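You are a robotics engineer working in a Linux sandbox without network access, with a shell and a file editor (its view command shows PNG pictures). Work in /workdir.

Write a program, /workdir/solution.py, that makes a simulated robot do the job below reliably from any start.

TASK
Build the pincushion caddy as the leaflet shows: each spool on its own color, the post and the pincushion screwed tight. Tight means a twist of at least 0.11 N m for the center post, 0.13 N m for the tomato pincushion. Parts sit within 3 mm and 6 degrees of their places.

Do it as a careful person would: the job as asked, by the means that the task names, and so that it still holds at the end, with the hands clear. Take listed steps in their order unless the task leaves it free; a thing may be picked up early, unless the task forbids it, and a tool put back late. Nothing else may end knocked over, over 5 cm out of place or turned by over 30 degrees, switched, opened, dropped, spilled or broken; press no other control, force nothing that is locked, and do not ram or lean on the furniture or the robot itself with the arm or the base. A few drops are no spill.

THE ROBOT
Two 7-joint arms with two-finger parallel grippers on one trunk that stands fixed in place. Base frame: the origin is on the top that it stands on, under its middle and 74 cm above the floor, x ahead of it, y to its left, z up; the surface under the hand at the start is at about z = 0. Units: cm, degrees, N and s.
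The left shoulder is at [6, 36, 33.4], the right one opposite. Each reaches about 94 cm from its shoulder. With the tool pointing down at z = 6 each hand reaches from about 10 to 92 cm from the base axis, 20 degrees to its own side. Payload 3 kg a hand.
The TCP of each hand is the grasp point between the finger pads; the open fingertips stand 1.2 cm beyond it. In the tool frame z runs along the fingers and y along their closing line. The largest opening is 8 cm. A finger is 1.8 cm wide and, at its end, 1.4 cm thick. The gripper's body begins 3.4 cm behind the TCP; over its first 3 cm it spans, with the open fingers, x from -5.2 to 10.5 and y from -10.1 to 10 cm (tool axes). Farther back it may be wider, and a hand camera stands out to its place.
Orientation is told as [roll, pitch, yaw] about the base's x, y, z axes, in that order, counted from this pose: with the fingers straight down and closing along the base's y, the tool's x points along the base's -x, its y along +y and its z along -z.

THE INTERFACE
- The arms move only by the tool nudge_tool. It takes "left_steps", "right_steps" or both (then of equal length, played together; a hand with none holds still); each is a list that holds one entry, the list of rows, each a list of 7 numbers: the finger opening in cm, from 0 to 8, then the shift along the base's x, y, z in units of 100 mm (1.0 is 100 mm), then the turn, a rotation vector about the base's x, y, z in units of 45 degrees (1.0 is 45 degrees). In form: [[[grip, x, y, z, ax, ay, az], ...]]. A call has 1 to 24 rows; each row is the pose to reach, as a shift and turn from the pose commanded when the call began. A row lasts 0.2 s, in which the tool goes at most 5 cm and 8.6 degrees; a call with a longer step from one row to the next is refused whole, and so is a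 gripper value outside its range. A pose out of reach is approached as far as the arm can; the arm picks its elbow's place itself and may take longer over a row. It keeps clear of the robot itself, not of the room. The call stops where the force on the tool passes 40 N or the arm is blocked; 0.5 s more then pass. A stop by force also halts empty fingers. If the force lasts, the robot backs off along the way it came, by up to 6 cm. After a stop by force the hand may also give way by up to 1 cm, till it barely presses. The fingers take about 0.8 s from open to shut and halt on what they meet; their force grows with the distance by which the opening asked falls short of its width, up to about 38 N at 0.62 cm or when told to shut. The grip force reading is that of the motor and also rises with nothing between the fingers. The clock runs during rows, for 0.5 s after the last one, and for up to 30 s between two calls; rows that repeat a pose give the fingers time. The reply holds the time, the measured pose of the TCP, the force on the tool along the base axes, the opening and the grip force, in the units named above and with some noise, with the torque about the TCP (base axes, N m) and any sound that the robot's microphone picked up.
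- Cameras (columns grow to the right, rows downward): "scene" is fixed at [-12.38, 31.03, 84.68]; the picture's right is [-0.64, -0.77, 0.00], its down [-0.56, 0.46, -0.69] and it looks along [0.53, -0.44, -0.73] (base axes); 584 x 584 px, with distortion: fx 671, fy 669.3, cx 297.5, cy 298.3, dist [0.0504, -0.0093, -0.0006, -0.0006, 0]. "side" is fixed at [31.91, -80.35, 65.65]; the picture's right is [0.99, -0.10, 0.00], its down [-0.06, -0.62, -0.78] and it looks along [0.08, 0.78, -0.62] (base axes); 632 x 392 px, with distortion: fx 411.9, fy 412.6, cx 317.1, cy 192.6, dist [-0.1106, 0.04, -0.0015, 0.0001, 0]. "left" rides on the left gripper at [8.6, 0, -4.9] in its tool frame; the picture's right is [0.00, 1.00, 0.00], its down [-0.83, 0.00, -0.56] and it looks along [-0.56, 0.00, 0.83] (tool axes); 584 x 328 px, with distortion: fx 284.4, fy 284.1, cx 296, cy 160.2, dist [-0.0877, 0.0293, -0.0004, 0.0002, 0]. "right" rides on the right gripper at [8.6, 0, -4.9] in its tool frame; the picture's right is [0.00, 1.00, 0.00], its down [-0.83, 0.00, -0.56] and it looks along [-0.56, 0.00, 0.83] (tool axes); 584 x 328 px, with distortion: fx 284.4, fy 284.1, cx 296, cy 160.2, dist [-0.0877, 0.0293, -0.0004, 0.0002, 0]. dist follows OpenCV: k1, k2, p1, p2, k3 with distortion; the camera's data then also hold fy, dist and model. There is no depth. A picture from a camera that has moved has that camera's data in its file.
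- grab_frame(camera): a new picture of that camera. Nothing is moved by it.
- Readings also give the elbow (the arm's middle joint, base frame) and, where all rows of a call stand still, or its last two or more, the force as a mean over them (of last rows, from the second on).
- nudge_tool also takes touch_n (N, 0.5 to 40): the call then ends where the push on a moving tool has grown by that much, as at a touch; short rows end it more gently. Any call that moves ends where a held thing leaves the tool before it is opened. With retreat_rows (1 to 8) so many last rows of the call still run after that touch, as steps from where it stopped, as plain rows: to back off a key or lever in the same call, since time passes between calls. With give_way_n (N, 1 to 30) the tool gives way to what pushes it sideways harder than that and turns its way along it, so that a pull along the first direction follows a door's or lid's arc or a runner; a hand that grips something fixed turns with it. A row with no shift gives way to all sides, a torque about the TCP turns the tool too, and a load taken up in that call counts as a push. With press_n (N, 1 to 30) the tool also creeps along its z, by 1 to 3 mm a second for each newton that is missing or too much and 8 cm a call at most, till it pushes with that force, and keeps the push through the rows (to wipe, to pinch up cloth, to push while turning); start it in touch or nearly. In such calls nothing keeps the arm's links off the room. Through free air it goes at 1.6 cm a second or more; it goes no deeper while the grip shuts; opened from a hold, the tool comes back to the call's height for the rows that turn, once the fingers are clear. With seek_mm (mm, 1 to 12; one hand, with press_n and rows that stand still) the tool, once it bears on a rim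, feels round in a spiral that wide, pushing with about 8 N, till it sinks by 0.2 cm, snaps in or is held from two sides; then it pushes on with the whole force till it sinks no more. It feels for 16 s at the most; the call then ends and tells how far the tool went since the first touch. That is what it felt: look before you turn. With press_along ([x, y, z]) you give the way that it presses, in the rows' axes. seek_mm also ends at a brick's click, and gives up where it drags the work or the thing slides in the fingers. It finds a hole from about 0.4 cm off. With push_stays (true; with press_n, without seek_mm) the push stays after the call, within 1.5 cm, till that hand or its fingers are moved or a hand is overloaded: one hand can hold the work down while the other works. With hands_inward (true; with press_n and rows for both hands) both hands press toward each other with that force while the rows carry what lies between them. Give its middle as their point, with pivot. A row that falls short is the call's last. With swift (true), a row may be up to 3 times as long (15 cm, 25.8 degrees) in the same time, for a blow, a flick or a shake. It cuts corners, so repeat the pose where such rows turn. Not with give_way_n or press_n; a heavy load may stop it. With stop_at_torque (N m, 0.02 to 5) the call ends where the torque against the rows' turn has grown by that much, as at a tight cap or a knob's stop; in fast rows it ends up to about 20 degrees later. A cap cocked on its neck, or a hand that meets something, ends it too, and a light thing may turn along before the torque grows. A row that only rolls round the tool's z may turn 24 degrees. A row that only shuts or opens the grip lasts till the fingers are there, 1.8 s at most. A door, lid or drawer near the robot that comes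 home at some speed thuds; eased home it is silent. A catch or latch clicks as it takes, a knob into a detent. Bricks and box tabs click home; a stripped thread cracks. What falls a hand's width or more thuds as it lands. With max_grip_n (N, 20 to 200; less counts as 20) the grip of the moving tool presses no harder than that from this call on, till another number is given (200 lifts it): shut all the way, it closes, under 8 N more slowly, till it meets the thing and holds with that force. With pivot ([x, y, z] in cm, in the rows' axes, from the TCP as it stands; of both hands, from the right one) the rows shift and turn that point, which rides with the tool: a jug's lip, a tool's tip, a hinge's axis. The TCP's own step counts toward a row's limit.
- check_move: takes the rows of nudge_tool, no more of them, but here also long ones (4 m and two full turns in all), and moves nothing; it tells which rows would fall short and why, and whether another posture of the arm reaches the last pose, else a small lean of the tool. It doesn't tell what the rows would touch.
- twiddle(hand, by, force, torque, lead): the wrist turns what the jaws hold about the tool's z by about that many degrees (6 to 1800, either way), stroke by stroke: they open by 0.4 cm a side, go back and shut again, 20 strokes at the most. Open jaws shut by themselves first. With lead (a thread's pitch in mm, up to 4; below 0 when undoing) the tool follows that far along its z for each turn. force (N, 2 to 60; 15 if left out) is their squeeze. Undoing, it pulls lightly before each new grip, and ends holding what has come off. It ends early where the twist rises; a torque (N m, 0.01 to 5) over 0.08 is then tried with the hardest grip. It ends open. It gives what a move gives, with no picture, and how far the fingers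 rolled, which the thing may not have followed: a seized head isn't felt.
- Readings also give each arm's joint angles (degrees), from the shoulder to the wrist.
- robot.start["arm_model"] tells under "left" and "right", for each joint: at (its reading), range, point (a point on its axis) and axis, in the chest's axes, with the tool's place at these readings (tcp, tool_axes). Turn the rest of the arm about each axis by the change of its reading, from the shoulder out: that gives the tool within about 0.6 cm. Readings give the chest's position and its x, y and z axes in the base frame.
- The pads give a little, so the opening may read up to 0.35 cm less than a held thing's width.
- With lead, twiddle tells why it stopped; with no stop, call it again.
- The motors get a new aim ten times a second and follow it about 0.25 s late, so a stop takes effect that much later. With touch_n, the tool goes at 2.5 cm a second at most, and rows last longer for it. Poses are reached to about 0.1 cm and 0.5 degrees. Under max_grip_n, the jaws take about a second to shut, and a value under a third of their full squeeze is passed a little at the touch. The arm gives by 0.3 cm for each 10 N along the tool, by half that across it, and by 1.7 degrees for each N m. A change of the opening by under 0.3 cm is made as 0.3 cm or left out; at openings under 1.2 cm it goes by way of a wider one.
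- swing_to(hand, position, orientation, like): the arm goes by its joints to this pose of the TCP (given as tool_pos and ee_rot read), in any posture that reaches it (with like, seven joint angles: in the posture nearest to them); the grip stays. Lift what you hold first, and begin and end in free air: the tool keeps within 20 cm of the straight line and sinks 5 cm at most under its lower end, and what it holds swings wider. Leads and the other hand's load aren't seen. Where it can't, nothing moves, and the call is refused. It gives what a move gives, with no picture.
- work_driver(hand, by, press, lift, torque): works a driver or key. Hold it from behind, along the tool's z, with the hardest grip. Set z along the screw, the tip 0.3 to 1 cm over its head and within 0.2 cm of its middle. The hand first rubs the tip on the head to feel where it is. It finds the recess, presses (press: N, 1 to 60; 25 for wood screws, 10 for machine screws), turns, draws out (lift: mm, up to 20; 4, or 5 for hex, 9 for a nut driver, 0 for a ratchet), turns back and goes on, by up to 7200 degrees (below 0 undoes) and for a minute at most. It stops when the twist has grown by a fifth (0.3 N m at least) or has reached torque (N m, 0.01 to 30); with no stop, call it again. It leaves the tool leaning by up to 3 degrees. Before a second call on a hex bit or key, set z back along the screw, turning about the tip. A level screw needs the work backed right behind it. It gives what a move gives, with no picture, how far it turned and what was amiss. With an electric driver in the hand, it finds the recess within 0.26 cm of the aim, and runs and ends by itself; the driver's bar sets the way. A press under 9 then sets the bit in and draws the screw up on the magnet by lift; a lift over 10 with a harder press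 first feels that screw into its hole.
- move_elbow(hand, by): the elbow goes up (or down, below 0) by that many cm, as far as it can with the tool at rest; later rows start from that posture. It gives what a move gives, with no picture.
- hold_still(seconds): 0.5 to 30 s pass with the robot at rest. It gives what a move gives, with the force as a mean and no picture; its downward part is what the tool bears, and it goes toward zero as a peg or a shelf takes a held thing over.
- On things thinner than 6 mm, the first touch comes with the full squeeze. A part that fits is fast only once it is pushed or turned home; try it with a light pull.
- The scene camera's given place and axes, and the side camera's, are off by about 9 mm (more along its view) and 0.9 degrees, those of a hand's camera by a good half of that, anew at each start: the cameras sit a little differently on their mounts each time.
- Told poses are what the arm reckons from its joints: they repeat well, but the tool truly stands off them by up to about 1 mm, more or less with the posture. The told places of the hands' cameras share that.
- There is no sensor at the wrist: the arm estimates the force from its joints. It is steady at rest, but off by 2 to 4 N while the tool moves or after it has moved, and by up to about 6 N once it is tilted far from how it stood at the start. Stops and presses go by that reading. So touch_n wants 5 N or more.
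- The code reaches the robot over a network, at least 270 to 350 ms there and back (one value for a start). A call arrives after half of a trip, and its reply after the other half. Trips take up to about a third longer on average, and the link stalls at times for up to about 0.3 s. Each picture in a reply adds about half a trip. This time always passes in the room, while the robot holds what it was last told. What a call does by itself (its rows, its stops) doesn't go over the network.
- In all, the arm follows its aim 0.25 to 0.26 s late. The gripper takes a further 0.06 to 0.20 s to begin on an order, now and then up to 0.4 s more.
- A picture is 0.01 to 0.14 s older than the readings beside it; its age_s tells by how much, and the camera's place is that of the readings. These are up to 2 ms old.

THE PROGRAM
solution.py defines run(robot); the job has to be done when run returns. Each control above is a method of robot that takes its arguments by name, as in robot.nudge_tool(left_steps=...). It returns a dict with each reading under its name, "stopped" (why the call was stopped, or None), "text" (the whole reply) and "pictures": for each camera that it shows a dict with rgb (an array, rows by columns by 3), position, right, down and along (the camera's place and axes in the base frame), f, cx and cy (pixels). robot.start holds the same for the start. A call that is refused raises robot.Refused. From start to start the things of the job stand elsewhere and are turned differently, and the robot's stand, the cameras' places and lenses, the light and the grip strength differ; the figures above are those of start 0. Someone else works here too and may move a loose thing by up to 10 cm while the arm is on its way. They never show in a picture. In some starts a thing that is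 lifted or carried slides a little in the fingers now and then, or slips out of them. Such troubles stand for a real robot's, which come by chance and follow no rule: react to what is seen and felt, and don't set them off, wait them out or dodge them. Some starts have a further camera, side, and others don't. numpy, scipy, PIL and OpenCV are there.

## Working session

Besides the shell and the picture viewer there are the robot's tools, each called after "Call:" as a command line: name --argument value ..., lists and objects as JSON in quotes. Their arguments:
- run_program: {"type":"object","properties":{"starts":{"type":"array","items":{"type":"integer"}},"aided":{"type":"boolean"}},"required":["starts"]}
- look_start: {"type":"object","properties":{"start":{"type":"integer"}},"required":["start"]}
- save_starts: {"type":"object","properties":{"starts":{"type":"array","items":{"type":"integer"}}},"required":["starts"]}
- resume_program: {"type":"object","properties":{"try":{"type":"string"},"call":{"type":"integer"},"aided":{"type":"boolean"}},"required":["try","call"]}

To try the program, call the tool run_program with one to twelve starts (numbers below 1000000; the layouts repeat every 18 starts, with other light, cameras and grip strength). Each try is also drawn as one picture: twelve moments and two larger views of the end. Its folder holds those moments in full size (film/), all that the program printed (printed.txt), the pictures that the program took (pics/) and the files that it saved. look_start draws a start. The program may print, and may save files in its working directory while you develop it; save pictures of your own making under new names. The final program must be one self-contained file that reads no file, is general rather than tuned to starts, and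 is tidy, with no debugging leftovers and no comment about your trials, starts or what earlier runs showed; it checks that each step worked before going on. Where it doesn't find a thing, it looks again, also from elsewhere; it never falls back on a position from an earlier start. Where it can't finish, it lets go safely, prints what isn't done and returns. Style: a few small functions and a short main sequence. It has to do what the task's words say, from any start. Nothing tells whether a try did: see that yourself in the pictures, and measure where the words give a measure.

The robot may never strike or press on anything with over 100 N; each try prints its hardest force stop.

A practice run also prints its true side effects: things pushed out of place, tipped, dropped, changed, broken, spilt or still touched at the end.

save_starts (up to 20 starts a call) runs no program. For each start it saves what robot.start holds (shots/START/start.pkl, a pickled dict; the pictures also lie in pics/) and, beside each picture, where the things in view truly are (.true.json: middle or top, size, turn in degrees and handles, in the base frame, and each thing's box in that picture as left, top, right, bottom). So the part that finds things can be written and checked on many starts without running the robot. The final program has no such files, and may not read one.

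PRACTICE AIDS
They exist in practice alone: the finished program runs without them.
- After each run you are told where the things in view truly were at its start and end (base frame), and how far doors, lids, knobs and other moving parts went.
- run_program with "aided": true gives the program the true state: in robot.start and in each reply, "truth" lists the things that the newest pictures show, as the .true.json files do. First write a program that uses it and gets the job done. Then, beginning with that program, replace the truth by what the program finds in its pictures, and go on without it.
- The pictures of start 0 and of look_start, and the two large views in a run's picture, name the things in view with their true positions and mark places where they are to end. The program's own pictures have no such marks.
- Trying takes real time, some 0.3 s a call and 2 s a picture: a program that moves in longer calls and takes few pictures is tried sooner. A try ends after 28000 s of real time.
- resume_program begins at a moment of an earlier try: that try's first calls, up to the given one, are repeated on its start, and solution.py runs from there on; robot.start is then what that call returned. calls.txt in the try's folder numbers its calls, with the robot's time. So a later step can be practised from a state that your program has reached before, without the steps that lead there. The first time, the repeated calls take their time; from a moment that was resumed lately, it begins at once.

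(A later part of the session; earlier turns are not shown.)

View /workdir/view/a.png

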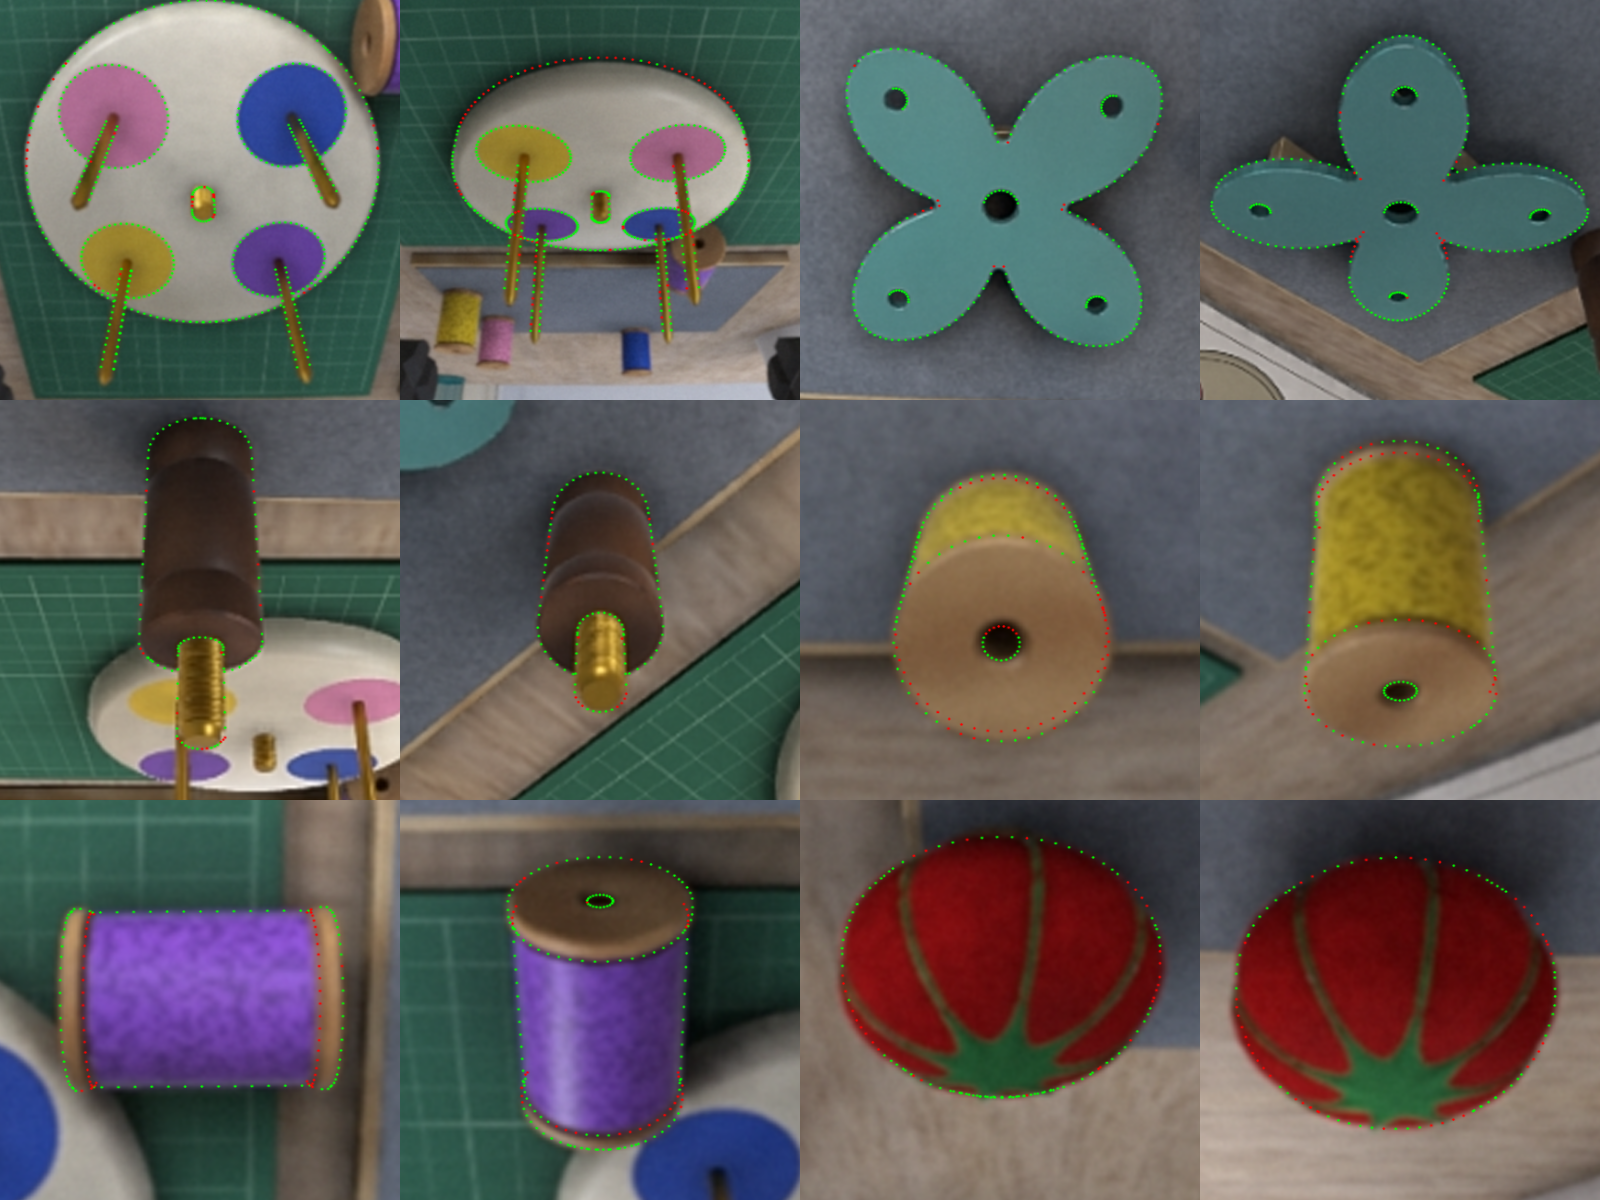

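```bash
cd /workdir; ls; ls dev runs; cat dev/10_geometry.py dev/20_arm.py
```

```text
dev
pics
runs
shots
solution.py
start0
view
dev:
10_geometry.py
20_arm.py
30_shapes.py
40_vision.py
cal13.pkl
camlib.py
explib.py
explore1.py
mont.py
t_geo.py
t_geo2.py
t_geo3.py
t_geo4.py
t_geo5.py
t_geo6.py
t_geolib.py
t_spheres.py

runs:
002_start0
003_start0
004_start13
import itertools

import cv2
import numpy as np
from numpy.linalg import inv, norm
from scipy.optimize import least_squares
from scipy.sparse.csgraph import dijkstra
from scipy.spatial.distance import cdist
from scipy.spatial.transform import Rotation

RANDOM = np.random.default_rng(0)


class Setback(Exception):
    """A step did not work out; it may be tried again after a fresh look."""


# ---------------------------------------------------------------- frames (4 x 4, cm and degrees)

def frame(place=(0, 0, 0), yaw=0.0, pitch=0.0, roll=0.0):
    T = np.eye(4)
    T[:3, :3] = Rotation.from_euler("xyz", [roll, pitch, yaw], degrees=True).as_matrix()
    T[:3, 3] = place
    return T


def along_z(length):
    return frame((0, 0, length))


def screw_step(v):
    """The frame of a shift v[:3] and a rotation vector v[3:] (radians)."""
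    T = frame(v[:3])
    T[:3, :3] = Rotation.from_rotvec(v[3:6]).as_matrix()
    return T


def apply(T, points):
    return np.asarray(points, float) @ np.swapaxes(T[..., :3, :3], -1, -2) + T[..., None, :3, 3]


def tilt_of(T):
    return np.degrees(np.arccos(np.clip(T[2, 2], -1, 1)))


def levelled(T):
    """The frame with the same origin and z whose y is horizontal."""
    return frame(T[:3, 3], np.degrees(np.arctan2(T[1, 2], T[0, 2])), tilt_of(T))


def distance(points, T, half):
    """Signed distance to a box (three half sizes) or a cylinder (radius, half height) about T."""
    local = (points - T[:3, 3]) @ T[:3, :3]
    if len(half) == 2:
        local = np.stack([np.hypot(local[..., 0], local[..., 1]), local[..., 2]], -1)
    over = np.abs(local) - half
    return norm(np.maximum(over, 0), axis=-1) + np.minimum(over.max(-1), 0)


DOWN = frame(pitch=180)


# ---------------------------------------------------------------- the arms

# Spheres (x, y, z, radius) that fill the hand, in the tool frame.
HAND = np.array(
    [(0, y, -6.2, 2.6) for y in np.linspace(-7.6, 7.6, 7)]
    + [(x, y, -4.7, 1.2) for x in (-0.8, 0.8) for y in (-9, 9)]
    + [(0, y, -9, 3.2) for y in (-6, -2, 2, 6)]
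    + [(-4.4, y, z, 1.2) for y in (-1, 1) for z in (-5.4, -7.8)]
    + [(9.35, 0, -6.7, 2.2), (5, 0, -8.4, 1.3), (0, -6, -13.5, 3.5), (0, 6, -13.5, 3.5)]
    + [(0, 0, z, 5.0) for z in (-14, -19, -24)])
# One finger, with y counted from its pad.
FINGER = np.array([(x, 0.75, z, 0.6) for x in (-0.35, 0.35) for z in (0.55, -0.5)] + [(0, 1.7, -2.5, 1.0)])
# The mast between the arms, its foot, and the feet of the arms.
STAND = [(frame((0, 0, 4)), (5.5, 4)), (frame((-1.5, 0, 9)), (10, 3.5, 1.5)),
         (frame((-6, 0, 50), pitch=-9), (3, 42))] + [
    solid for y in (-36, 36) for solid in ((frame((6, y, 4)), (8, 4)), (frame((6, y, 20)), (7, 20)),
                                           (frame((-2, y, 4)), (8, 10, 4)))]
READY = np.radians([0, -30, 0, 130, 0, 80, 0])
PARKED = np.radians([-60, -35, 0, 140, 0, 75, -45])
JOINT_MARGIN = np.radians([10, 10, 10, 4, 10, 10, 10])
WRIST_CURL = np.radians(140)


def hand_spheres(tool, opening, load=None):
    """Spheres of the hand at the tool frames, with a held thing (a sphere in the tool frame)."""
    finger = FINGER + (0, opening / 2, 0, 0)
    local = np.vstack([HAND, finger, finger * (1, -1, 1, 1)] + ([] if load is None else [load]))
    middles = apply(tool, local[:, :3])
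    return np.concatenate([middles, np.broadcast_to(local[:, 3:], middles.shape[:-1] + (1,))], -1)


def clearance(spheres, solids):
    """The least gap between each set of spheres and the solids or the table."""
    middles = spheres[..., :3]
    gap = middles[..., 2]
    for T, half in solids:
        gap = np.minimum(gap, distance(middles, T, half))
    return (gap - spheres[..., 3]).min(-1)


class Arm:
    """One arm: its readings, its kinematics and its moves."""

    def __init__(self, robot, side, readings):
        self.robot, self.side, self.readings = robot, side, readings
        self.other, self.load, self.grip = None, None, 8.0
        model = robot.start["arm_model"][side]
        chest = frame(robot.start["chest position"])
        chest[:3, :3] = np.transpose(robot.start["chest axes"])
        self.zero = np.radians(model["at"])
        self.low = np.radians(model["range"])[:, 0] + JOINT_MARGIN
        self.high = np.radians(model["range"])[:, 1] - JOINT_MARGIN
        self.high[5] = min(self.high[5], WRIST_CURL)
        self.points = apply(chest, model["point"])
        self.axes = model["axis"] @ chest[:3, :3].T
        self.axes /= norm(self.axes, axis=1, keepdims=True)
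        self.twists = np.zeros((7, 4, 4))
        self.twists[:, :3, :3] = np.cross(np.eye(3), self.axes[:, None])
        self.twists[:, :3, 3] = np.cross(self.points, self.axes)
        self.zero_tool = frame(model["tcp"])
        self.zero_tool[:3, :3] = np.transpose(model["tool_axes"])
        self.zero_tool = chest @ self.zero_tool

    def read(self, name):
        return np.array(self.readings[f"{self.side}_{name}"])

    @property
    def tool(self):
        return frame(self.read("tool_pos"), *self.read("ee_rot")[::-1]) @ DOWN

    @property
    def joints(self):
        return np.radians(self.read("joint angles"))

    def chain(self, q):
        """Tool frames, joint points and joint axes for rows of joint angles."""
        angle = (q - self.zero)[:, :, None, None]
        T = np.eye(4) + np.sin(angle) * self.twists + (1 - np.cos(angle)) * (self.twists @ self.twists)
        for j in range(1, 7):
            T[:, j] = T[:, j - 1] @ T[:, j]
        points = apply(T, self.points[:, None])[:, :, 0]
        return T[:, 6] @ self.zero_tool, points, (T[..., :3, :3] @ self.axes[..., None])[..., 0]

    def solve(self, tools, q, rounds):
        """Joint angles near q for the tool frames, and which of them get there."""
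        for _ in range(rounds):
            at, points, axes = self.chain(q)
            turn = Rotation.from_matrix(tools[:, :3, :3] @ at[:, :3, :3].swapaxes(1, 2)).as_rotvec()
            miss = np.hstack([(tools[:, :3, 3] - at[:, :3, 3]) / 30, turn])
            J = np.concatenate([np.cross(axes, at[:, None, :3, 3] - points) / 30, axes], 2)
            J[(q <= self.low) | (q >= self.high)] *= 0.3
            step = (J @ np.linalg.solve(J.swapaxes(1, 2) @ J + 1e-3 * np.eye(6), miss[..., None]))[..., 0]
            q = np.clip(q + step / np.maximum(1, 2 * np.abs(step).max(1, keepdims=True)), self.low, self.high)
        return q, norm(miss, axis=1) < 3e-3

    def links(self, q):
        """Tool frames and the spheres that fill the arm; the first four are at the shoulder."""
        tool, P, A = self.chain(q)
        shoulder, bend, elbow, wrist = P[:, 1], P[:, 2], P[:, 3], P[:, 4]
        forearm = A[:, 4] * np.sign(((wrist - elbow) * A[:, 4]).sum(1, keepdims=True))
        bar = A[:, 5] * (-1 if self.side == "left" else 1)
        spheres = [(shoulder + k * A[:, 1], 7.5) for k in (-6, 6)]
        spheres += [(shoulder + k * (bend - shoulder), 7.5) for k in (0.25, 0.5, 0.75)]
        spheres += [(elbow + k * A[:, 3], 7.5) for k in (-5.5, 5.5)]
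        spheres += [(wrist - k * forearm, 7) for k in (22, 30)]
        spheres += [(wrist - k * forearm + 7.5 * bar, 5) for k in (7, 14)]
        spheres += [(wrist + k * bar, 6) for k in (-0.5, 7)]
        return tool, np.stack([np.column_stack([c, np.full(len(q), r)]) for c, r in spheres], 1)

    def room(self, q, solids, opening, load):
        """The gap between the arm, in each posture, and the solids, the stand and the other arm."""
        tool, links = self.links(q)
        own = np.concatenate([links[:, 4:], hand_spheres(tool, opening, load)], 1)
        tool, links = self.other.links(self.other.joints[None])
        other = np.vstack([links[0], hand_spheres(tool[0], self.other.grip)])
        between = cdist(own[..., :3].reshape(-1, 3), other[:, :3]) - other[:, 3]
        between = (between.min(1).reshape(len(q), -1) - own[..., 3]).min(1)
        return np.minimum(clearance(own, solids + STAND), between - 2)

    def postures(self, paths, solids, opening, seeds=8):
        """For each path of tool frames, the best posture at its beginning and that posture's cost."""
        paths = np.repeat(paths, seeds, 0)
        to = paths[:, -1, :3, 3] - 20 * paths[:, -1, :3, 2] - self.points[0]
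        q = READY + RANDOM.normal(size=(len(paths), 7)) * np.radians([0, 10, 35, 10, 35, 20, 70])
        q[:, 0] = np.arctan2(to[:, 1], to[:, 0]) * self.axes[0, 2] - q[:, 2]
        q[::seeds] = self.joints
        cost = np.zeros(len(paths))
        for k in range(paths.shape[1]):
            live = np.flatnonzero(np.isfinite(cost))
            if not len(live):
                break
            q[live], reached = self.solve(paths[live, -1 - k], q[live], 8 if k else 25)
            spare = np.minimum(q[live] - self.low, self.high - q[live])
            gap = self.room(q[live], solids, opening, None)
            strain = np.exp(-spare / 0.15).sum(1) + np.exp(-np.maximum(gap, 0))
            strain += 0.1 * (q[live][:, [0, 2, 4]] ** 2).sum(1)
            cost[live] = np.where(reached & (gap > 0), np.maximum(cost[live], strain), np.inf)
        cost += 0.1 * norm(q - self.joints, axis=1)
        best = cost.reshape(-1, seeds).argmin(1) + np.arange(0, len(cost), seeds)
        return q[best], cost[best]

    def route(self, goal, solids):
        """Postures that lead to the goal by straight joint moves through free air."""
        ends = np.array([self.joints, goal])
        need = np.minimum(self.room(ends, solids, self.grip, self.load) - 0.3, 3.0)
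        mixed = RANDOM.dirichlet([0.6, 0.6, 0.5], 150) @ np.vstack([ends, READY])
        mixed = np.clip(mixed + RANDOM.normal(size=mixed.shape) * 0.25, self.low, self.high)
        nodes = np.vstack([ends, mixed[self.room(mixed, solids, self.grip, self.load) > 4]])
        length = cdist(nodes, nodes) + 0.3
        for _ in range(300):
            before = dijkstra(length, indices=1, return_predecessors=True)[1]
            if before[0] < 0:
                break
            way = [0]
            while way[-1] != 1:
                way.append(before[way[-1]])
            for a, b in zip(way, way[1:]):
                q = np.linspace(nodes[a], nodes[b], int(length[a, b] * 25))
                least = np.minimum(need + 5 * cdist(q, ends), 3.0).min(1)
                if (self.room(q, solids, self.grip, self.load) < least).any():
                    length[a, b] = length[b, a] = np.inf
                    break
            else:
                return nodes[way]
        raise Setback(f"no free way for the {self.side} arm")

    def call(self, control, **arguments):
        try:
            reply = getattr(self.robot, control)(**arguments)
        except self.robot.Refused as refusal:
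            raise Setback(f"{control} was refused: {refusal}")
        self.readings.update(reply)
        return reply

    def swing(self, goal, solids):
        """Goes to a posture in short joint moves."""
        way = self.route(goal, solids)
        for a, b in zip(way, way[1:]):
            for q in np.linspace(a, b, int(np.abs(b - a).max() / 1.0) + 2)[1:]:
                tool = self.chain(q[None])[0][0]
                angles = Rotation.from_matrix((tool @ DOWN)[:3, :3]).as_euler("xyz", degrees=True)
                reply = self.call("swing_to", hand=self.side, position=tool[:3, 3].tolist(),
                                  orientation=angles.tolist(), like=np.degrees(q).tolist())
                if reply["stopped"]:
                    raise Setback(f"the {self.side} arm was stopped: {reply['stopped']}")

    def nudge(self, rows, **options):
        """Plays rows of a shift (cm) and a rotation vector (degrees) with the present grip."""
        steps = [[self.grip, *(np.divide(row, [10] * 3 + [45] * 3).tolist())] for row in rows]
        return self.call("nudge_tool", **{f"{self.side}_steps": [steps]}, **options)

    def go(self, goal, step=2.0, **options):
        """Moves the tool in a straight line; gives the distance that is left."""
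        here = self.tool
        turn = Rotation.from_matrix(goal[:3, :3] @ here[:3, :3].T).as_rotvec(degrees=True)
        move = np.r_[goal[:3, 3] - here[:3, 3], turn]
        count = min(24, int(max(norm(move[:3]) / step, norm(turn) / 6)) + 1)
        self.nudge(np.linspace(0 * move, move, count + 1)[1:], **options)
        return norm(goal[:3, 3] - self.tool[:3, 3])

    def fingers(self, opening, **options):
        self.grip = float(opening)
        self.nudge(np.zeros((2, 6)), **options)
        return float(self.read("gripper_width"))
```

```bash
cd /workdir; cat dev/30_shapes.py dev/40_vision.py; echo ------; cat dev/explore1.py
```

```text
# ---------------------------------------------------------------- the things

# Colours as log(red / green), log(blue / green) and log(brightness), against the cream of the base.
PAINTS = {k: (0, 0, 0) for k in "cream wood brown brass red leaf teal purple yellow pink blue dark felt paper mat".split()}
PAINT = {name: i for i, name in enumerate(PAINTS)}


class Shape:
    """Skin rows hold a point, its normal, an area and a paint; crease rows a point, its tangent
    and the normals on either side; solids are what hides other things and what the hand avoids."""

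    def __init__(self, skin=(), creases=(), solids=()):
        self.skin, self.creases = np.reshape(skin, (-1, 8)), np.reshape(creases, (-1, 12))
        self.solids = list(solids)

    def __add__(self, other):
        return Shape(np.vstack([self.skin, other.skin]), np.vstack([self.creases, other.creases]),
                     self.solids + other.solids)

    def moved(self, T):
        skin, creases = self.skin.copy(), self.creases.reshape(-1, 4, 3) @ T[:3, :3].T
        skin[:, :3], skin[:, 3:6] = apply(T, skin[:, :3]), skin[:, 3:6] @ T[:3, :3].T
        creases[:, 0] += T[:3, 3]
        return Shape(skin, creases, [(T @ at, half) for at, half in self.solids])


def cylinder(radius, bottom, top):
    return along_z((bottom + top) / 2), (radius, (top - bottom) / 2)


def lathe(profile, solids=()):
    """A turned shape; the profile (radius, z, paint up to the next point) runs up the outside."""
    def around(*vectors, count):
        turns = Rotation.from_euler("z", np.arange(count)[:, None] * 2 * np.pi / count)
        return np.hstack([turns.apply(v) for v in vectors])

    corners = np.array([(r, 0, z) for r, z, _ in profile])
    sides = np.diff(corners, axis=0)
    normals = np.cross((0, 1, 0), sides) / norm(sides, axis=1, keepdims=True)
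    skin, creases = [], []
    for k, (side, normal) in enumerate(zip(sides, normals)):
        rings = int(norm(side) / 0.3) + 1
        for point in corners[k] + np.outer(np.arange(rings) + 0.5, side) / rings:
            rest = (point[0] * norm(side) / rings * np.pi / 36, PAINT[profile[k][2]])
            skin.append(np.hstack([around(point, normal, count=72), np.tile(rest, (72, 1))]))
        if k:
            other = normals[k - 1] if profile[k][2] == profile[k - 1][2] else -normal
            creases.append(around(corners[k], (0, 1, 0), other, normal, count=int(18 + 20 * corners[k, 0])))
    return Shape(np.vstack(skin), np.vstack(creases) if creases else (), solids)


def spot(radius, z, paint):
    """A painted disc or a hole in a face that looks up."""
    return lathe([(radius + 0.01, z, "cream"), (radius, z, paint), (0, z, None)])




# ---------------------------------------------------------------- pictures

class View:
    """A picture and the camera that took it."""

    def __init__(self, picture, mount=np.eye(4)):
        self.told = frame(picture["position"])
        self.told[:3, :3] = np.transpose([picture["right"], picture["down"], picture["along"]])
        self.mount = mount
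        self.focal = np.array([picture["f"], picture.get("fy", picture["f"])])
        self.middle = np.array([picture["cx"], picture["cy"]])
        self.dist = np.array(picture.get("dist", np.zeros(5)), float)
        self.rgb = picture["rgb"]
        self.usable = np.zeros(self.rgb.shape[:2], np.float32)
        self.usable[2:-2, 2:-2] = 1
        self.tones = cv2.cvtColor(self.rgb.astype(np.float32) / 255, cv2.COLOR_RGB2Lab) * np.float32([0.7, 1, 1])

    @property
    def eye(self):
        return (self.told @ self.mount)[:3, 3]

    def project(self, points, mount=None):
        camera = self.told @ (self.mount if mount is None else mount)
        local = (points - camera[:3, 3]) @ camera[:3, :3]
        xy = np.clip(local[..., :2] / np.maximum(local[..., 2:], 1e-3), -3, 3)
        k1, k2, p1, p2, k3 = self.dist
        r2 = (xy ** 2).sum(-1, keepdims=True)
        xy = xy * (1 + r2 * (k1 + r2 * (k2 + r2 * k3)) + 2 * xy @ [[p2], [p1]]) + r2 * (p2, p1)
        return xy * self.focal + self.middle

    def sample(self, image, pixels):
        grid = np.float32(pixels).reshape(len(pixels), -1, 2)
        return cv2.remap(image, grid, None, cv2.INTER_LINEAR).reshape(pixels.shape[:-1] + image.shape[2:])

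    def hidden(self, points, solids):
        """Which points lie behind a solid."""
        ray = self.eye - points
        steps = np.geomspace(0.3, 10, 24)[:, None, None] * ray / norm(ray, axis=1, keepdims=True)
        hidden = np.zeros(len(points), bool)
        for T, half in solids:
            hidden |= distance(points + steps, T, half).min(0) < -0.04
        return hidden

    def outline(self, shape, T, others=()):
        """The points of the shape that show as edges, where they show, and the edges' normals."""
        eye = apply(inv(T), [self.eye])[0]
        skin, creases = shape.skin, shape.creases
        sight = (eye - skin[:, :3]) / norm(eye - skin[:, :3], axis=1, keepdims=True)
        limb = (np.abs((sight * skin[:, 3:6]).sum(1)) < 0.044 * norm(sight[:, :2], axis=1)) & (np.abs(skin[:, 5]) < 0.99)
        facing = (creases[:, 6:].reshape(-1, 2, 3) * (eye - creases[:, None, :3])).sum(2).prod(1) < 0
        points = np.vstack([skin[limb, :3], creases[facing, :3]])
        tangents = np.vstack([np.cross(sight[limb], skin[limb, 3:6]), creases[facing, 3:6]])
        pixels = self.project(apply(T, points))
        normals = (self.project(apply(T, points + 0.01 * tangents)) - pixels) @ [[0, 1], [-1, 0]]
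        solids = [(T @ at, half) for at, half in shape.solids] + list(others)
        keep = (self.sample(self.usable, pixels) > 0.99) & ~self.hidden(apply(T, points), solids)
        return points[keep], pixels[keep], normals[keep] / (norm(normals[keep], axis=1, keepdims=True) + 1e-9)

    def edges(self, shape, T, reach, others=()):
        """Edge points of the shape, the pixels of the nearby edges, their normals and weights."""
        points, pixels, normals = self.outline(shape, T, others)
        if not len(points):
            return points, pixels, normals, np.zeros(0)
        steps = np.arange(-reach - 1, reach + 1.1, 0.5)
        lines = pixels[:, None] + steps[:, None] * normals[:, None]
        beside = normals[:, None] @ [[0, 1], [-1, 0]]
        tones = sum(self.sample(self.tones, lines + k * beside) for k in (-1, 0, 1)) / 3
        slope = norm(tones[:, 2:] - tones[:, :-2], axis=2)
        before, at, after = slope[:, :-2], slope[:, 1:-1], slope[:, 2:]
        peaks = at * (at >= before) * (at > after) * np.exp(-0.7 * (steps[2:-2] / reach) ** 2)
        best = np.arange(len(points)), peaks.argmax(1)
        offset = steps[2:-2][best[1]] + 0.25 * (after - before)[best] / ((2 * at - before - after)[best] + 1e-6)
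        weights = np.clip(peaks[best] / 5 - 0.2, 0, 1)
        return points, pixels + np.where(weights > 0, offset, 0)[:, None] * normals, normals, weights


def adjust(misses, weights, v, looseness, scale):
    """Robust Gauss-Newton steps on misses(v); each v is also held to zero within its looseness."""
    for _ in range(4):
        miss = misses(v)
        J = np.transpose([(misses(v + step) - miss) / 1e-4 for step in 1e-4 * np.eye(len(v))])
        trust = weights / (1 + (miss / scale) ** 2) ** 2
        prior = 1 / np.square(looseness)
        v = v - np.linalg.solve((J.T * trust) @ J + np.diag(prior), (J.T * trust) @ miss + prior * v)
    return v
------

import pickle
CAM = frame((8.6, 0, -4.9)); CAM[:3, :3] = np.array([[0, 1, 0], [-0.827, 0, -0.5623], [-0.5623, 0, 0.827]]).T
def view(target, dist, yaw, lean, spin=0):
    cam = frame(target, yaw) @ frame(pitch=-lean) @ along_z(dist) @ frame(yaw=90+spin) @ frame(roll=180)
    return cam @ inv(CAM)
def truth_solids(truth):
    out = []
    for t in truth:
        if 'leaflet' in t['name']:
            out.append((frame(t['centre'], t['yaw'] + 90, 35) @ frame((10, 0, 0)), (10, 21, 16.3)))
            out.append((frame((t['centre'][0] + 22, 0, 50)), (10, 200, 100)))
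    out.append((frame((28, 0, 3)), (20, 45, 4.5)))
    return out
def run(robot):
    rd = dict(robot.start); arms = [Arm(robot, s, rd) for s in ('left', 'right')]
    L, R = arms; L.other, R.other = R, L
    truth = robot.start['truth']; solids = truth_solids(truth); T = {t['name']: t for t in truth}
    for a in arms: a.go(frame((0, 0, 42 - a.tool[2, 3])) @ a.tool, 3)
    for a in arms: a.swing(PARKED, solids)
    log = []
    def snap(a, tag, cam=None):
        r = robot.grab_frame(camera=cam or a.side)
        log.append(dict(tag=tag, pic=r['pictures'][cam or a.side], side=a.side, tool=a.tool, q={x.side: x.joints for x in arms}, truth=r['truth']))
    def look(a, tag, *args):
        tool = view(*args)
        q, c = a.postures(tool[None, None], solids, 8, 16)
        if not np.isfinite(c[0]): print('no', tag, args); return
        a.swing(q[0], solids); print(tag, args, np.degrees(a.joints).round(), np.abs(np.degrees(a.joints - q[0])).max().round(1), round(c[0], 2), rd['time_s']); snap(a, tag)
    snap(L, 'park', 'scene'); snap(L, 'park', 'side')
    base = [32, 1, 2]
    for a in arms:
        look(a, 'over', [30, 15 if a is L else -15, 0], 45, 0, 10)
        for d, yaw, lean in ((17, 0, 30), (17, 60, 30), (17, -60, 30), (17, 120, 30), (17, -120, 30), (20, 0, 5), (20, 90, 10), (20, -90, 10), (18, 90, 60), (18, -90, 60), (25, 30, 40)):
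            look(a, 'base', base, d, yaw, lean)
            if (yaw, lean) in ((90, 60), (-90, 60)): snap(a, 'arm', 'scene'); snap(a, 'arm', 'side')
        if a is L:
            for d, yaw, lean in ((15, 0, 20), (16, 90, 40), (16, -90, 40), (16,-45,50), (16, 45, 50)): look(a, 'spoolup', [42.5, 16.7, 3.2], d, yaw, lean)
            for d, yaw, lean in ((16, 0, 15), (17, 90, 35), (17, -90, 35)): look(a, 'spoolly', [26.8, 8, 1.7], d, yaw, lean)
        else:
            for d, yaw, lean in ((16, 0, 15), (17, 90, 30), (17, -90, 30), (17, 45, 45), (17, -45, 45)): look(a, 'plate', [36.8, -20, 2.7], d, yaw, lean)
            for d, yaw, lean in ((14, 90, 55), (14, -90, 55), (14, 0, 50), (14, 45, 30)): look(a, 'post', [34.3, -12.6, 4.2], d, yaw, lean)
        if a is L:
            for d, yaw, lean in ((15, -90, 55), (15, -135, 55), (15, -90, 20), (15, 180, 50)): look(a, 'tomato', [21, -22.6, 3.1], d, yaw, lean)
        a.swing(PARKED, solids)
    pickle.dump(log, open('log.pkl', 'wb'))
```

```bash
cd /workdir; cat dev/t_geolib.py dev/t_geo6.py; cat dev/mont.py; cat shots/0/pics/000_scene.true.json | head -150
```

```text
import sys,pickle
for f in ('10_geometry','30_shapes','40_vision'): exec(open(f'/workdir/dev/{f}.py').read())
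np.set_printoptions(suppress=True,precision=3,linewidth=170)
log=pickle.load(open('/workdir/runs/004_start13/log.pkl','rb')); v0=pickle.load(open('/workdir/dev/cal13.pkl','rb'))
mount={'left':screw_step(v0[:6]),'right':screw_step(v0[6:12])}
def views(tag):
    out=[]
    for e in log:
        if e['tag'] in tag:
            v=View(e['pic'],mount[e['side']]); v.side=e['side']; v.usable[245:,:210]=0; v.usable[245:,390:]=0; out.append(v)
    return out
def draw(v,shape,T,sc=3,box=95):
    pts,px,n,w=v.edges(shape,T,2); p0=v.project(apply(T,pts)); c=p0.mean(0)
    M=np.float32([[sc,0,box*sc-c[0]*sc],[0,sc,box*sc-c[1]*sc]])
    im=cv2.warpAffine(v.rgb[:,:,::-1].copy(),M,(int(2*box*sc),)*2,flags=cv2.INTER_CUBIC)
    for a,b,ww in zip(p0,px,w):
        cv2.circle(im,tuple(np.round((M@np.r_[a,1])*16).astype(int).tolist()),12,(0,255,0) if norm(a-b)<0.6 and ww>0.2 else (0,0,255),-1,cv2.LINE_AA,4)
    return im
def fitshape(make,g,T,vs,cal=False,free=(1,1,1,0,0,0),loose=None):
    keys=list(g); x=np.zeros(6+len(keys)+(12 if cal else 0)); g0=np.array([g[k] for k in keys])
    L=np.r_[np.where(free,1,1e-5),np.full(len(keys),0.3) if loose is None else loose,[1]*(12 if cal else 0)]
    G=lambda x:dict(zip(keys,g0+x[6:6+len(keys)]))
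    M=lambda x,s:mount[s]@screw_step(x[-12:][(0 if s=='left' else 6):][:6]) if cal else mount[s]
    allp=lambda s:np.vstack([s.skin[:,:3],s.creases[:,:3]])
    for reach in (4,3,2,2,1.5):
        sh=make(G(x)); P=allp(sh); found=[]
        from scipy.spatial import cKDTree
        tree=cKDTree(P)
        dP=[]
        for k in range(len(keys)):
            xx=x.copy(); xx[6+k]+=1e-6; Q=allp(make(G(xx))); dP.append((Q-P)/1e-6 if Q.shape==P.shape else 0*P)
        dP=np.array(dP).reshape(len(keys),len(P),3); xs=x.copy()
        for v in vs:
            v.mount=M(x,v.side); p,px,n,w=v.edges(sh,T@screw_step(x[:6]),reach); found.append((tree.query(p)[1],px,n,w))
        def misses(x):
            d=(x-xs)[6:6+len(keys)]
            return np.concatenate([((v.project(apply(T@screw_step(x[:6]),P[i]+np.tensordot(d,dP[:,i],1)),M(x,v.side))-px)*n).sum(1) for v,(i,px,n,w) in zip(vs,found)])
        x=adjust(misses,np.concatenate([f[3] for f in found]),x,L,reach/2)
    m=misses(x); print({k:round(float(a),3) for k,a in G(x).items()},(T@screw_step(x[:6]))[:3,3],x[3:6]*57.3,'med',np.median(np.abs(m)).round(3),'inl',(np.abs(m)<0.6).mean().round(2))
    if cal:
        new={s:M(x,s) for s in mount}; mount.update(new)
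        for s in mount: print(s,mount[s][:3,3],Rotation.from_matrix(mount[s][:3,:3]).as_rotvec(degrees=True))
    return make(G(x)),T@screw_step(x[:6])
def base(g):
    R,c=g['R'],g['c']
    s=lathe([(0,-1.4,'cream'),(R,-1.4,'cream')]+[(R-c+c*np.cos(a),-c+c*np.sin(a),'cream') for a in np.linspace(0,np.pi/2,5)]+[(0,0,None)],[cylinder(6,-1.4,-0.1)])
    s.creases=s.creases[:0]
    s+=lathe([(g['st'],0.01,'brass'),(g['st'],g['sh']-0.1,'brass'),(g['st']-0.1,g['sh'],'brass'),(0,g['sh'],None)],[cylinder(0.4,0,0.9)])
    for k in range(4):
        s+=(spot(g['d'],0,'pink')+lathe([(g['p'],0.3,'brass'),(g['p'],5.2,None)],[cylinder(0.2,0,5.6)])).moved(frame(yaw=45+90*k)@frame((g['o'],0,0)))
    return s
def plate(g):
    t=np.linspace(-2.05,2.05,45); x=g['c']+g['a']*np.cos(t); y=g['b']*np.sin(t)*(1+g['e']*np.cos(t))
    p=np.c_[x,y,0*x+0.5]; d=np.gradient(p,axis=0); d/=norm(d,axis=1,keepdims=True); up=np.tile((0,0,1),(len(t),1))
    pet=Shape((),np.c_[p,d,up,up])+spot(g['h'],0.5,'dark').moved(frame((g['o'],0,0)))
    s=spot(g['m'],0.5,'dark')
    for k in range(4): s+=pet.moved(frame(yaw=45+90*k))
    return s
def post(g):
    R,H,r,top=g['R'],g['H'],g['r'],g['top']
    return lathe([(0,0,'dark'),(0.45,0,'brown'),(R,0,'brown'),(R,H,'brown'),(r,H,'brass'),(r,top,'brass'),(0,top,None)],[cylinder(R,0,H),cylinder(r,H,top)])
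def tomato(g):
    t=np.linspace(-g['t0'],1.5,20); sp=lambda v,e:np.sign(v)*np.abs(v)**e
    return lathe([(g['R']*sp(np.cos(a),g['e']),g['z']+(g['up'] if a>0 else g['dn'])*sp(np.sin(a),g['e']),'red') for a in t])
def sp(g): return spool('yellow',g)
exec(open('/workdir/dev/t_geolib.py').read())
from scipy.spatial import cKDTree
mount={'left':screw_step(np.r_[-0.128,0.113,0.199,np.radians([-0.061,0.168,0.317])]),'right':screw_step(np.r_[-0.114,-0.258,-0.213,np.radians([-0.076,0.259,-0.171])])}
exec(open('/workdir/dev/20_arm.py').read())
class Rb: start=pickle.load(open('/workdir/shots/13/start.pkl','rb'))
armR=Arm(Rb,'right',Rb.start); dq=np.radians([-0.005,0.163,0.284,-0.221,-0.011,0.345,0])
def views(tag):
    out=[]
    for e in log:
        if e['tag'] in tag:
            v=View(e['pic'],mount[e['side']]); v.side=e['side']; v.usable[245:,:210]=0; v.usable[245:,390:]=0; out.append(v)
            if v.side=='right':
                q=e['q']['right'][None]; v.told=frame((0.159,-0.127,0.014))@armR.chain(q+dq)[0][0]@inv(armR.chain(q)[0][0])@v.told
            else: v.told=frame((-0.125,0.044,-0.084))@v.told
    return out
def base(g):
    R,c=g['R'],g['c']
    s=lathe([(0,-1.4,'cream'),(R,-1.4,'cream')]+[(R-c+c*np.cos(a),-c+c*np.sin(a),'cream') for a in np.linspace(0,np.pi/2,4)]+[(0,0,None)],[cylinder(6,-1.4,-0.1)])
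    s+=lathe([(g['st'],0.0,'cream'),(g['st'],0.01,'brass'),(g['st'],g['sh']-0.1,'brass'),(g['st']-0.1,g['sh'],'brass'),(0,g['sh'],None)],[cylinder(0.38,0,0.9)])
    for k in range(4):
        s+=(spot(g['d'],0,'pink')+lathe([(g['p'],0.3,'brass'),(g['p'],5.2,None)],[cylinder(0.2,0,5.6)])).moved(frame(yaw=45+90*k)@frame((g['o'],0,0)))
    return s
def plate(g):
    t=np.linspace(-2.2,2.2,45); x=g['c']+g['a']*np.cos(t); y=g['b']*np.sin(t)*(1+g['e']*np.cos(t)+g['f']*np.cos(t)**2)
    p=np.c_[x,y,0*x]; d=np.gradient(p,axis=0); d/=norm(d,axis=1,keepdims=True); up=np.tile((0,0,1.),(len(t),1)); out=np.cross(d,up)
    hole=lambda r:lathe([(r+0.01,0.5,'teal'),(r,0.5,'teal'),(r,0.4,None)])
    pet=Shape((),np.r_[np.c_[p+(0,0,g['top']),d,up,out],np.c_[p+(0,0,0.5-g['top']),d,-up,out]])+hole(g['h']).moved(frame((g['o'],0,0)))
    s=hole(g['m'])
    for k in range(4): s+=pet.moved(frame(yaw=45+90*k))
    s.skin=s.skin[:0]
    return s
def post(g):
    R,H,r,top,c=g['R'],g['H'],g['r'],6.4,g['c']
    return lathe([(0,0,'dark'),(0.45,0,'brown'),(R-c,0,'brown'),(R,c,'brown'),(R,H-c,'brown'),(R-c,H,'brown'),(r,H,'brass'),(r,top-0.1,'brass'),(r-0.1,top,'brass'),(0,top,None)],[cylinder(R,0,H),cylinder(r,H,top)])
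def tomato(g):
    t=np.linspace(-1.3,1.5,14); sp=lambda v,e:np.sign(v)*np.abs(v)**e
    return lathe([(g['R']*sp(np.cos(a),g['e']),2.1+(g['up'] if a>0 else g['dn'])*sp(np.sin(a),g['e']),'red') for a in t])
def sp(g):
    R,H,r,f,h,c,d=g['R'],4.3,g['r'],g['f'],g['h'],g['c'],g['d']
    end=[(h,d),(R-c,0),(R,c),(R,f-0.1),(r,f)]
    prof=[(0,d,'dark')]+[(a,b,'wood') for a,b in end[:-1]]+[(r,f,'yellow')]+[(a,H-b,'wood') for a,b in end[:0:-1]]+[(h,H-d,'dark'),(0,H-d,None)]
    return lathe(prof,[cylinder(1.42,0.1,H-0.1)])
ims=[]
vs=views(['base']); s,T=fitshape(base,dict(R=6.2,c=0.4,st=0.38,sh=1.0,d=1.73,p=0.18,o=4.0),frame((32,1,1.7)),vs,False,(1,1,1,0,0,1)); ims+=[draw(vs[0],s,T,1.9,115),draw(vs[8],s,T,1.6,135)]
vs=views(['plate']); s,T=fitshape(plate,dict(c=2.9,a=2.35,b=1.6,e=0,f=0,h=0.3,o=4,m=0.47,top=0.48),frame((36.8,-20.0,2.2),-1),vs,free=(1,1,1,0,0,1)); ims+=[draw(vs[0],s,T,2.3,95),draw(vs[3],s,T,2.3,95)]
vs=views(['post']); s,T=fitshape(post,dict(R=1.1,H=4.6,r=0.38,c=0.1),frame((34.3,-12.6,1)),vs); ims+=[draw(vs[0],s,T,2.9,75),draw(vs[3],s,T,2.9,75)]
g=dict(R=1.48,r=1.42,f=0.35,h=0.27,c=0.1,d=0.03)
vs=views(['spoolup']); s,T=fitshape(sp,g,frame((42.5,16.7,1)),vs); ims+=[draw(vs[0],s,T,3.6,60),draw(vs[3],s,T,3.6,60)]
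vs=views(['spoolly']); s,T=fitshape(sp,g,frame((26.85,10.15,1.75),-90,90),vs,free=(1,1,1,1,1,0)); ims+=[draw(vs[0],s,T,3.6,60),draw(vs[2],s,T,3.6,60)]
vs=views(['tomato']); s,T=fitshape(tomato,dict(R=2.75,e=1,up=2.1,dn=2.1),frame((21,-22.6,1)),vs,free=(1,1,0,0,0,0)); ims+=[draw(vs[0],s,T,3.3,66),draw(vs[2],s,T,3.3,66)]
ims=[cv2.resize(i,(400,400)) for i in ims]
cv2.imwrite('/workdir/view/a.png',np.vstack([np.hstack(ims[k:k+4]) for k in (0,4,8)]))
import sys, cv2, numpy as np, pickle
def load(f):
    if f.endswith('.pkl'):
        d = pickle.load(open(f,'rb')); p = list(d['pictures'].values())[0] if 'pictures' in d else d
        return p['rgb'][:, :, ::-1].copy()
    return cv2.imread(f)
out, cols, sc = sys.argv[1], int(sys.argv[2]), float(sys.argv[3])
ims = [load(f) for f in sys.argv[4:]]
ims = [cv2.resize(i, None, fx=sc, fy=sc, interpolation=cv2.INTER_CUBIC if sc>1 else cv2.INTER_AREA) for i in ims]
for i,f in zip(ims, sys.argv[4:]): cv2.putText(i, '/'.join(f.split('/')[-1:])[:-4], (3,14), 0, 0.5, (0,255,255), 1)
H = max(i.shape[0] for i in ims); W = max(i.shape[1] for i in ims)
ims = [cv2.copyMakeBorder(i, 0, H-i.shape[0], 0, W-i.shape[1], 0) for i in ims]
while len(ims) % cols: ims.append(np.zeros_like(ims[0]))
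cv2.imwrite(out, np.vstack([np.hstack(ims[k:k+cols]) for k in range(0, len(ims), cols)]))
{"time_s": 0.0, "things": [{"name": "silk spool", "centre": [39.8, 16.8, 3.2], "size": [3.0, 2.9, 4.3], "yaw": 178.0, "tilt": 0, "foot_top_z": [1.0, 5.3], "box": [116, 422, 144, 458]}, {"name": "silk spool", "centre": [41.7, 24.4, 3.2], "size": [3.0, 2.9, 4.3], "yaw": -99.0, "tilt": 0, "foot_top_z": [1.0, 5.3], "box": [57, 445, 88, 481]}, {"name": "silk spool", "centre": [30.9, 8.6, 3.2], "size": [3.0, 2.9, 4.3], "yaw": -116.0, "tilt": 0, "foot_top_z": [1.0, 5.3], "box": [204, 432, 228, 467]}, {"name": "silk spool", "centre": [23.2, 13.3, 3.2], "size": [3.0, 2.9, 4.3], "yaw": -153.0, "tilt": 0, "foot_top_z": [1.0, 5.3], "box": [208, 493, 234, 530]}, {"name": "petal plate", "centre": [37.0, -23.0, 2.5], "size": [8.3, 8.3, 0.5], "yaw": -90.0, "tilt": 0, "foot_top_z": [2.2, 2.7], "box": [320, 292, 386, 342]}, {"name": "center post", "centre": [29.5, -37.6, 1.1], "size": [2.2, 2.2, 6.4], "yaw": 179.0, "tilt": 91, "foot_top_z": [-0.5, 2.7], "box": [428, 295, 460, 320]}, {"name": "tomato pincushion", "centre": [20.2, -15.0, 3.1], "size": [5.5, 5.5, 4.2], "yaw": -123.0, "tilt": 0, "foot_top_z": [1.0, 5.3], "box": [374, 388, 413, 424]}, {"name": "caddy leaflet", "centre": [60.1, 4.5, 13.3], "size": [42.0, 19.3, 26.5], "yaw": -85.0, "tilt": 0, "foot_top_z": [0.0, 26.5], "box": [-2, 123, 268, 440]}, {"name": "caddy spool board", "centre": [32.0, 15.5, 0.5], "size": [19.0, 25.0, 1.0], "yaw": -90.0, "tilt": 0, "foot_top_z": [0.0, 1.0], "box": [76, 387, 284, 569]}]}
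```

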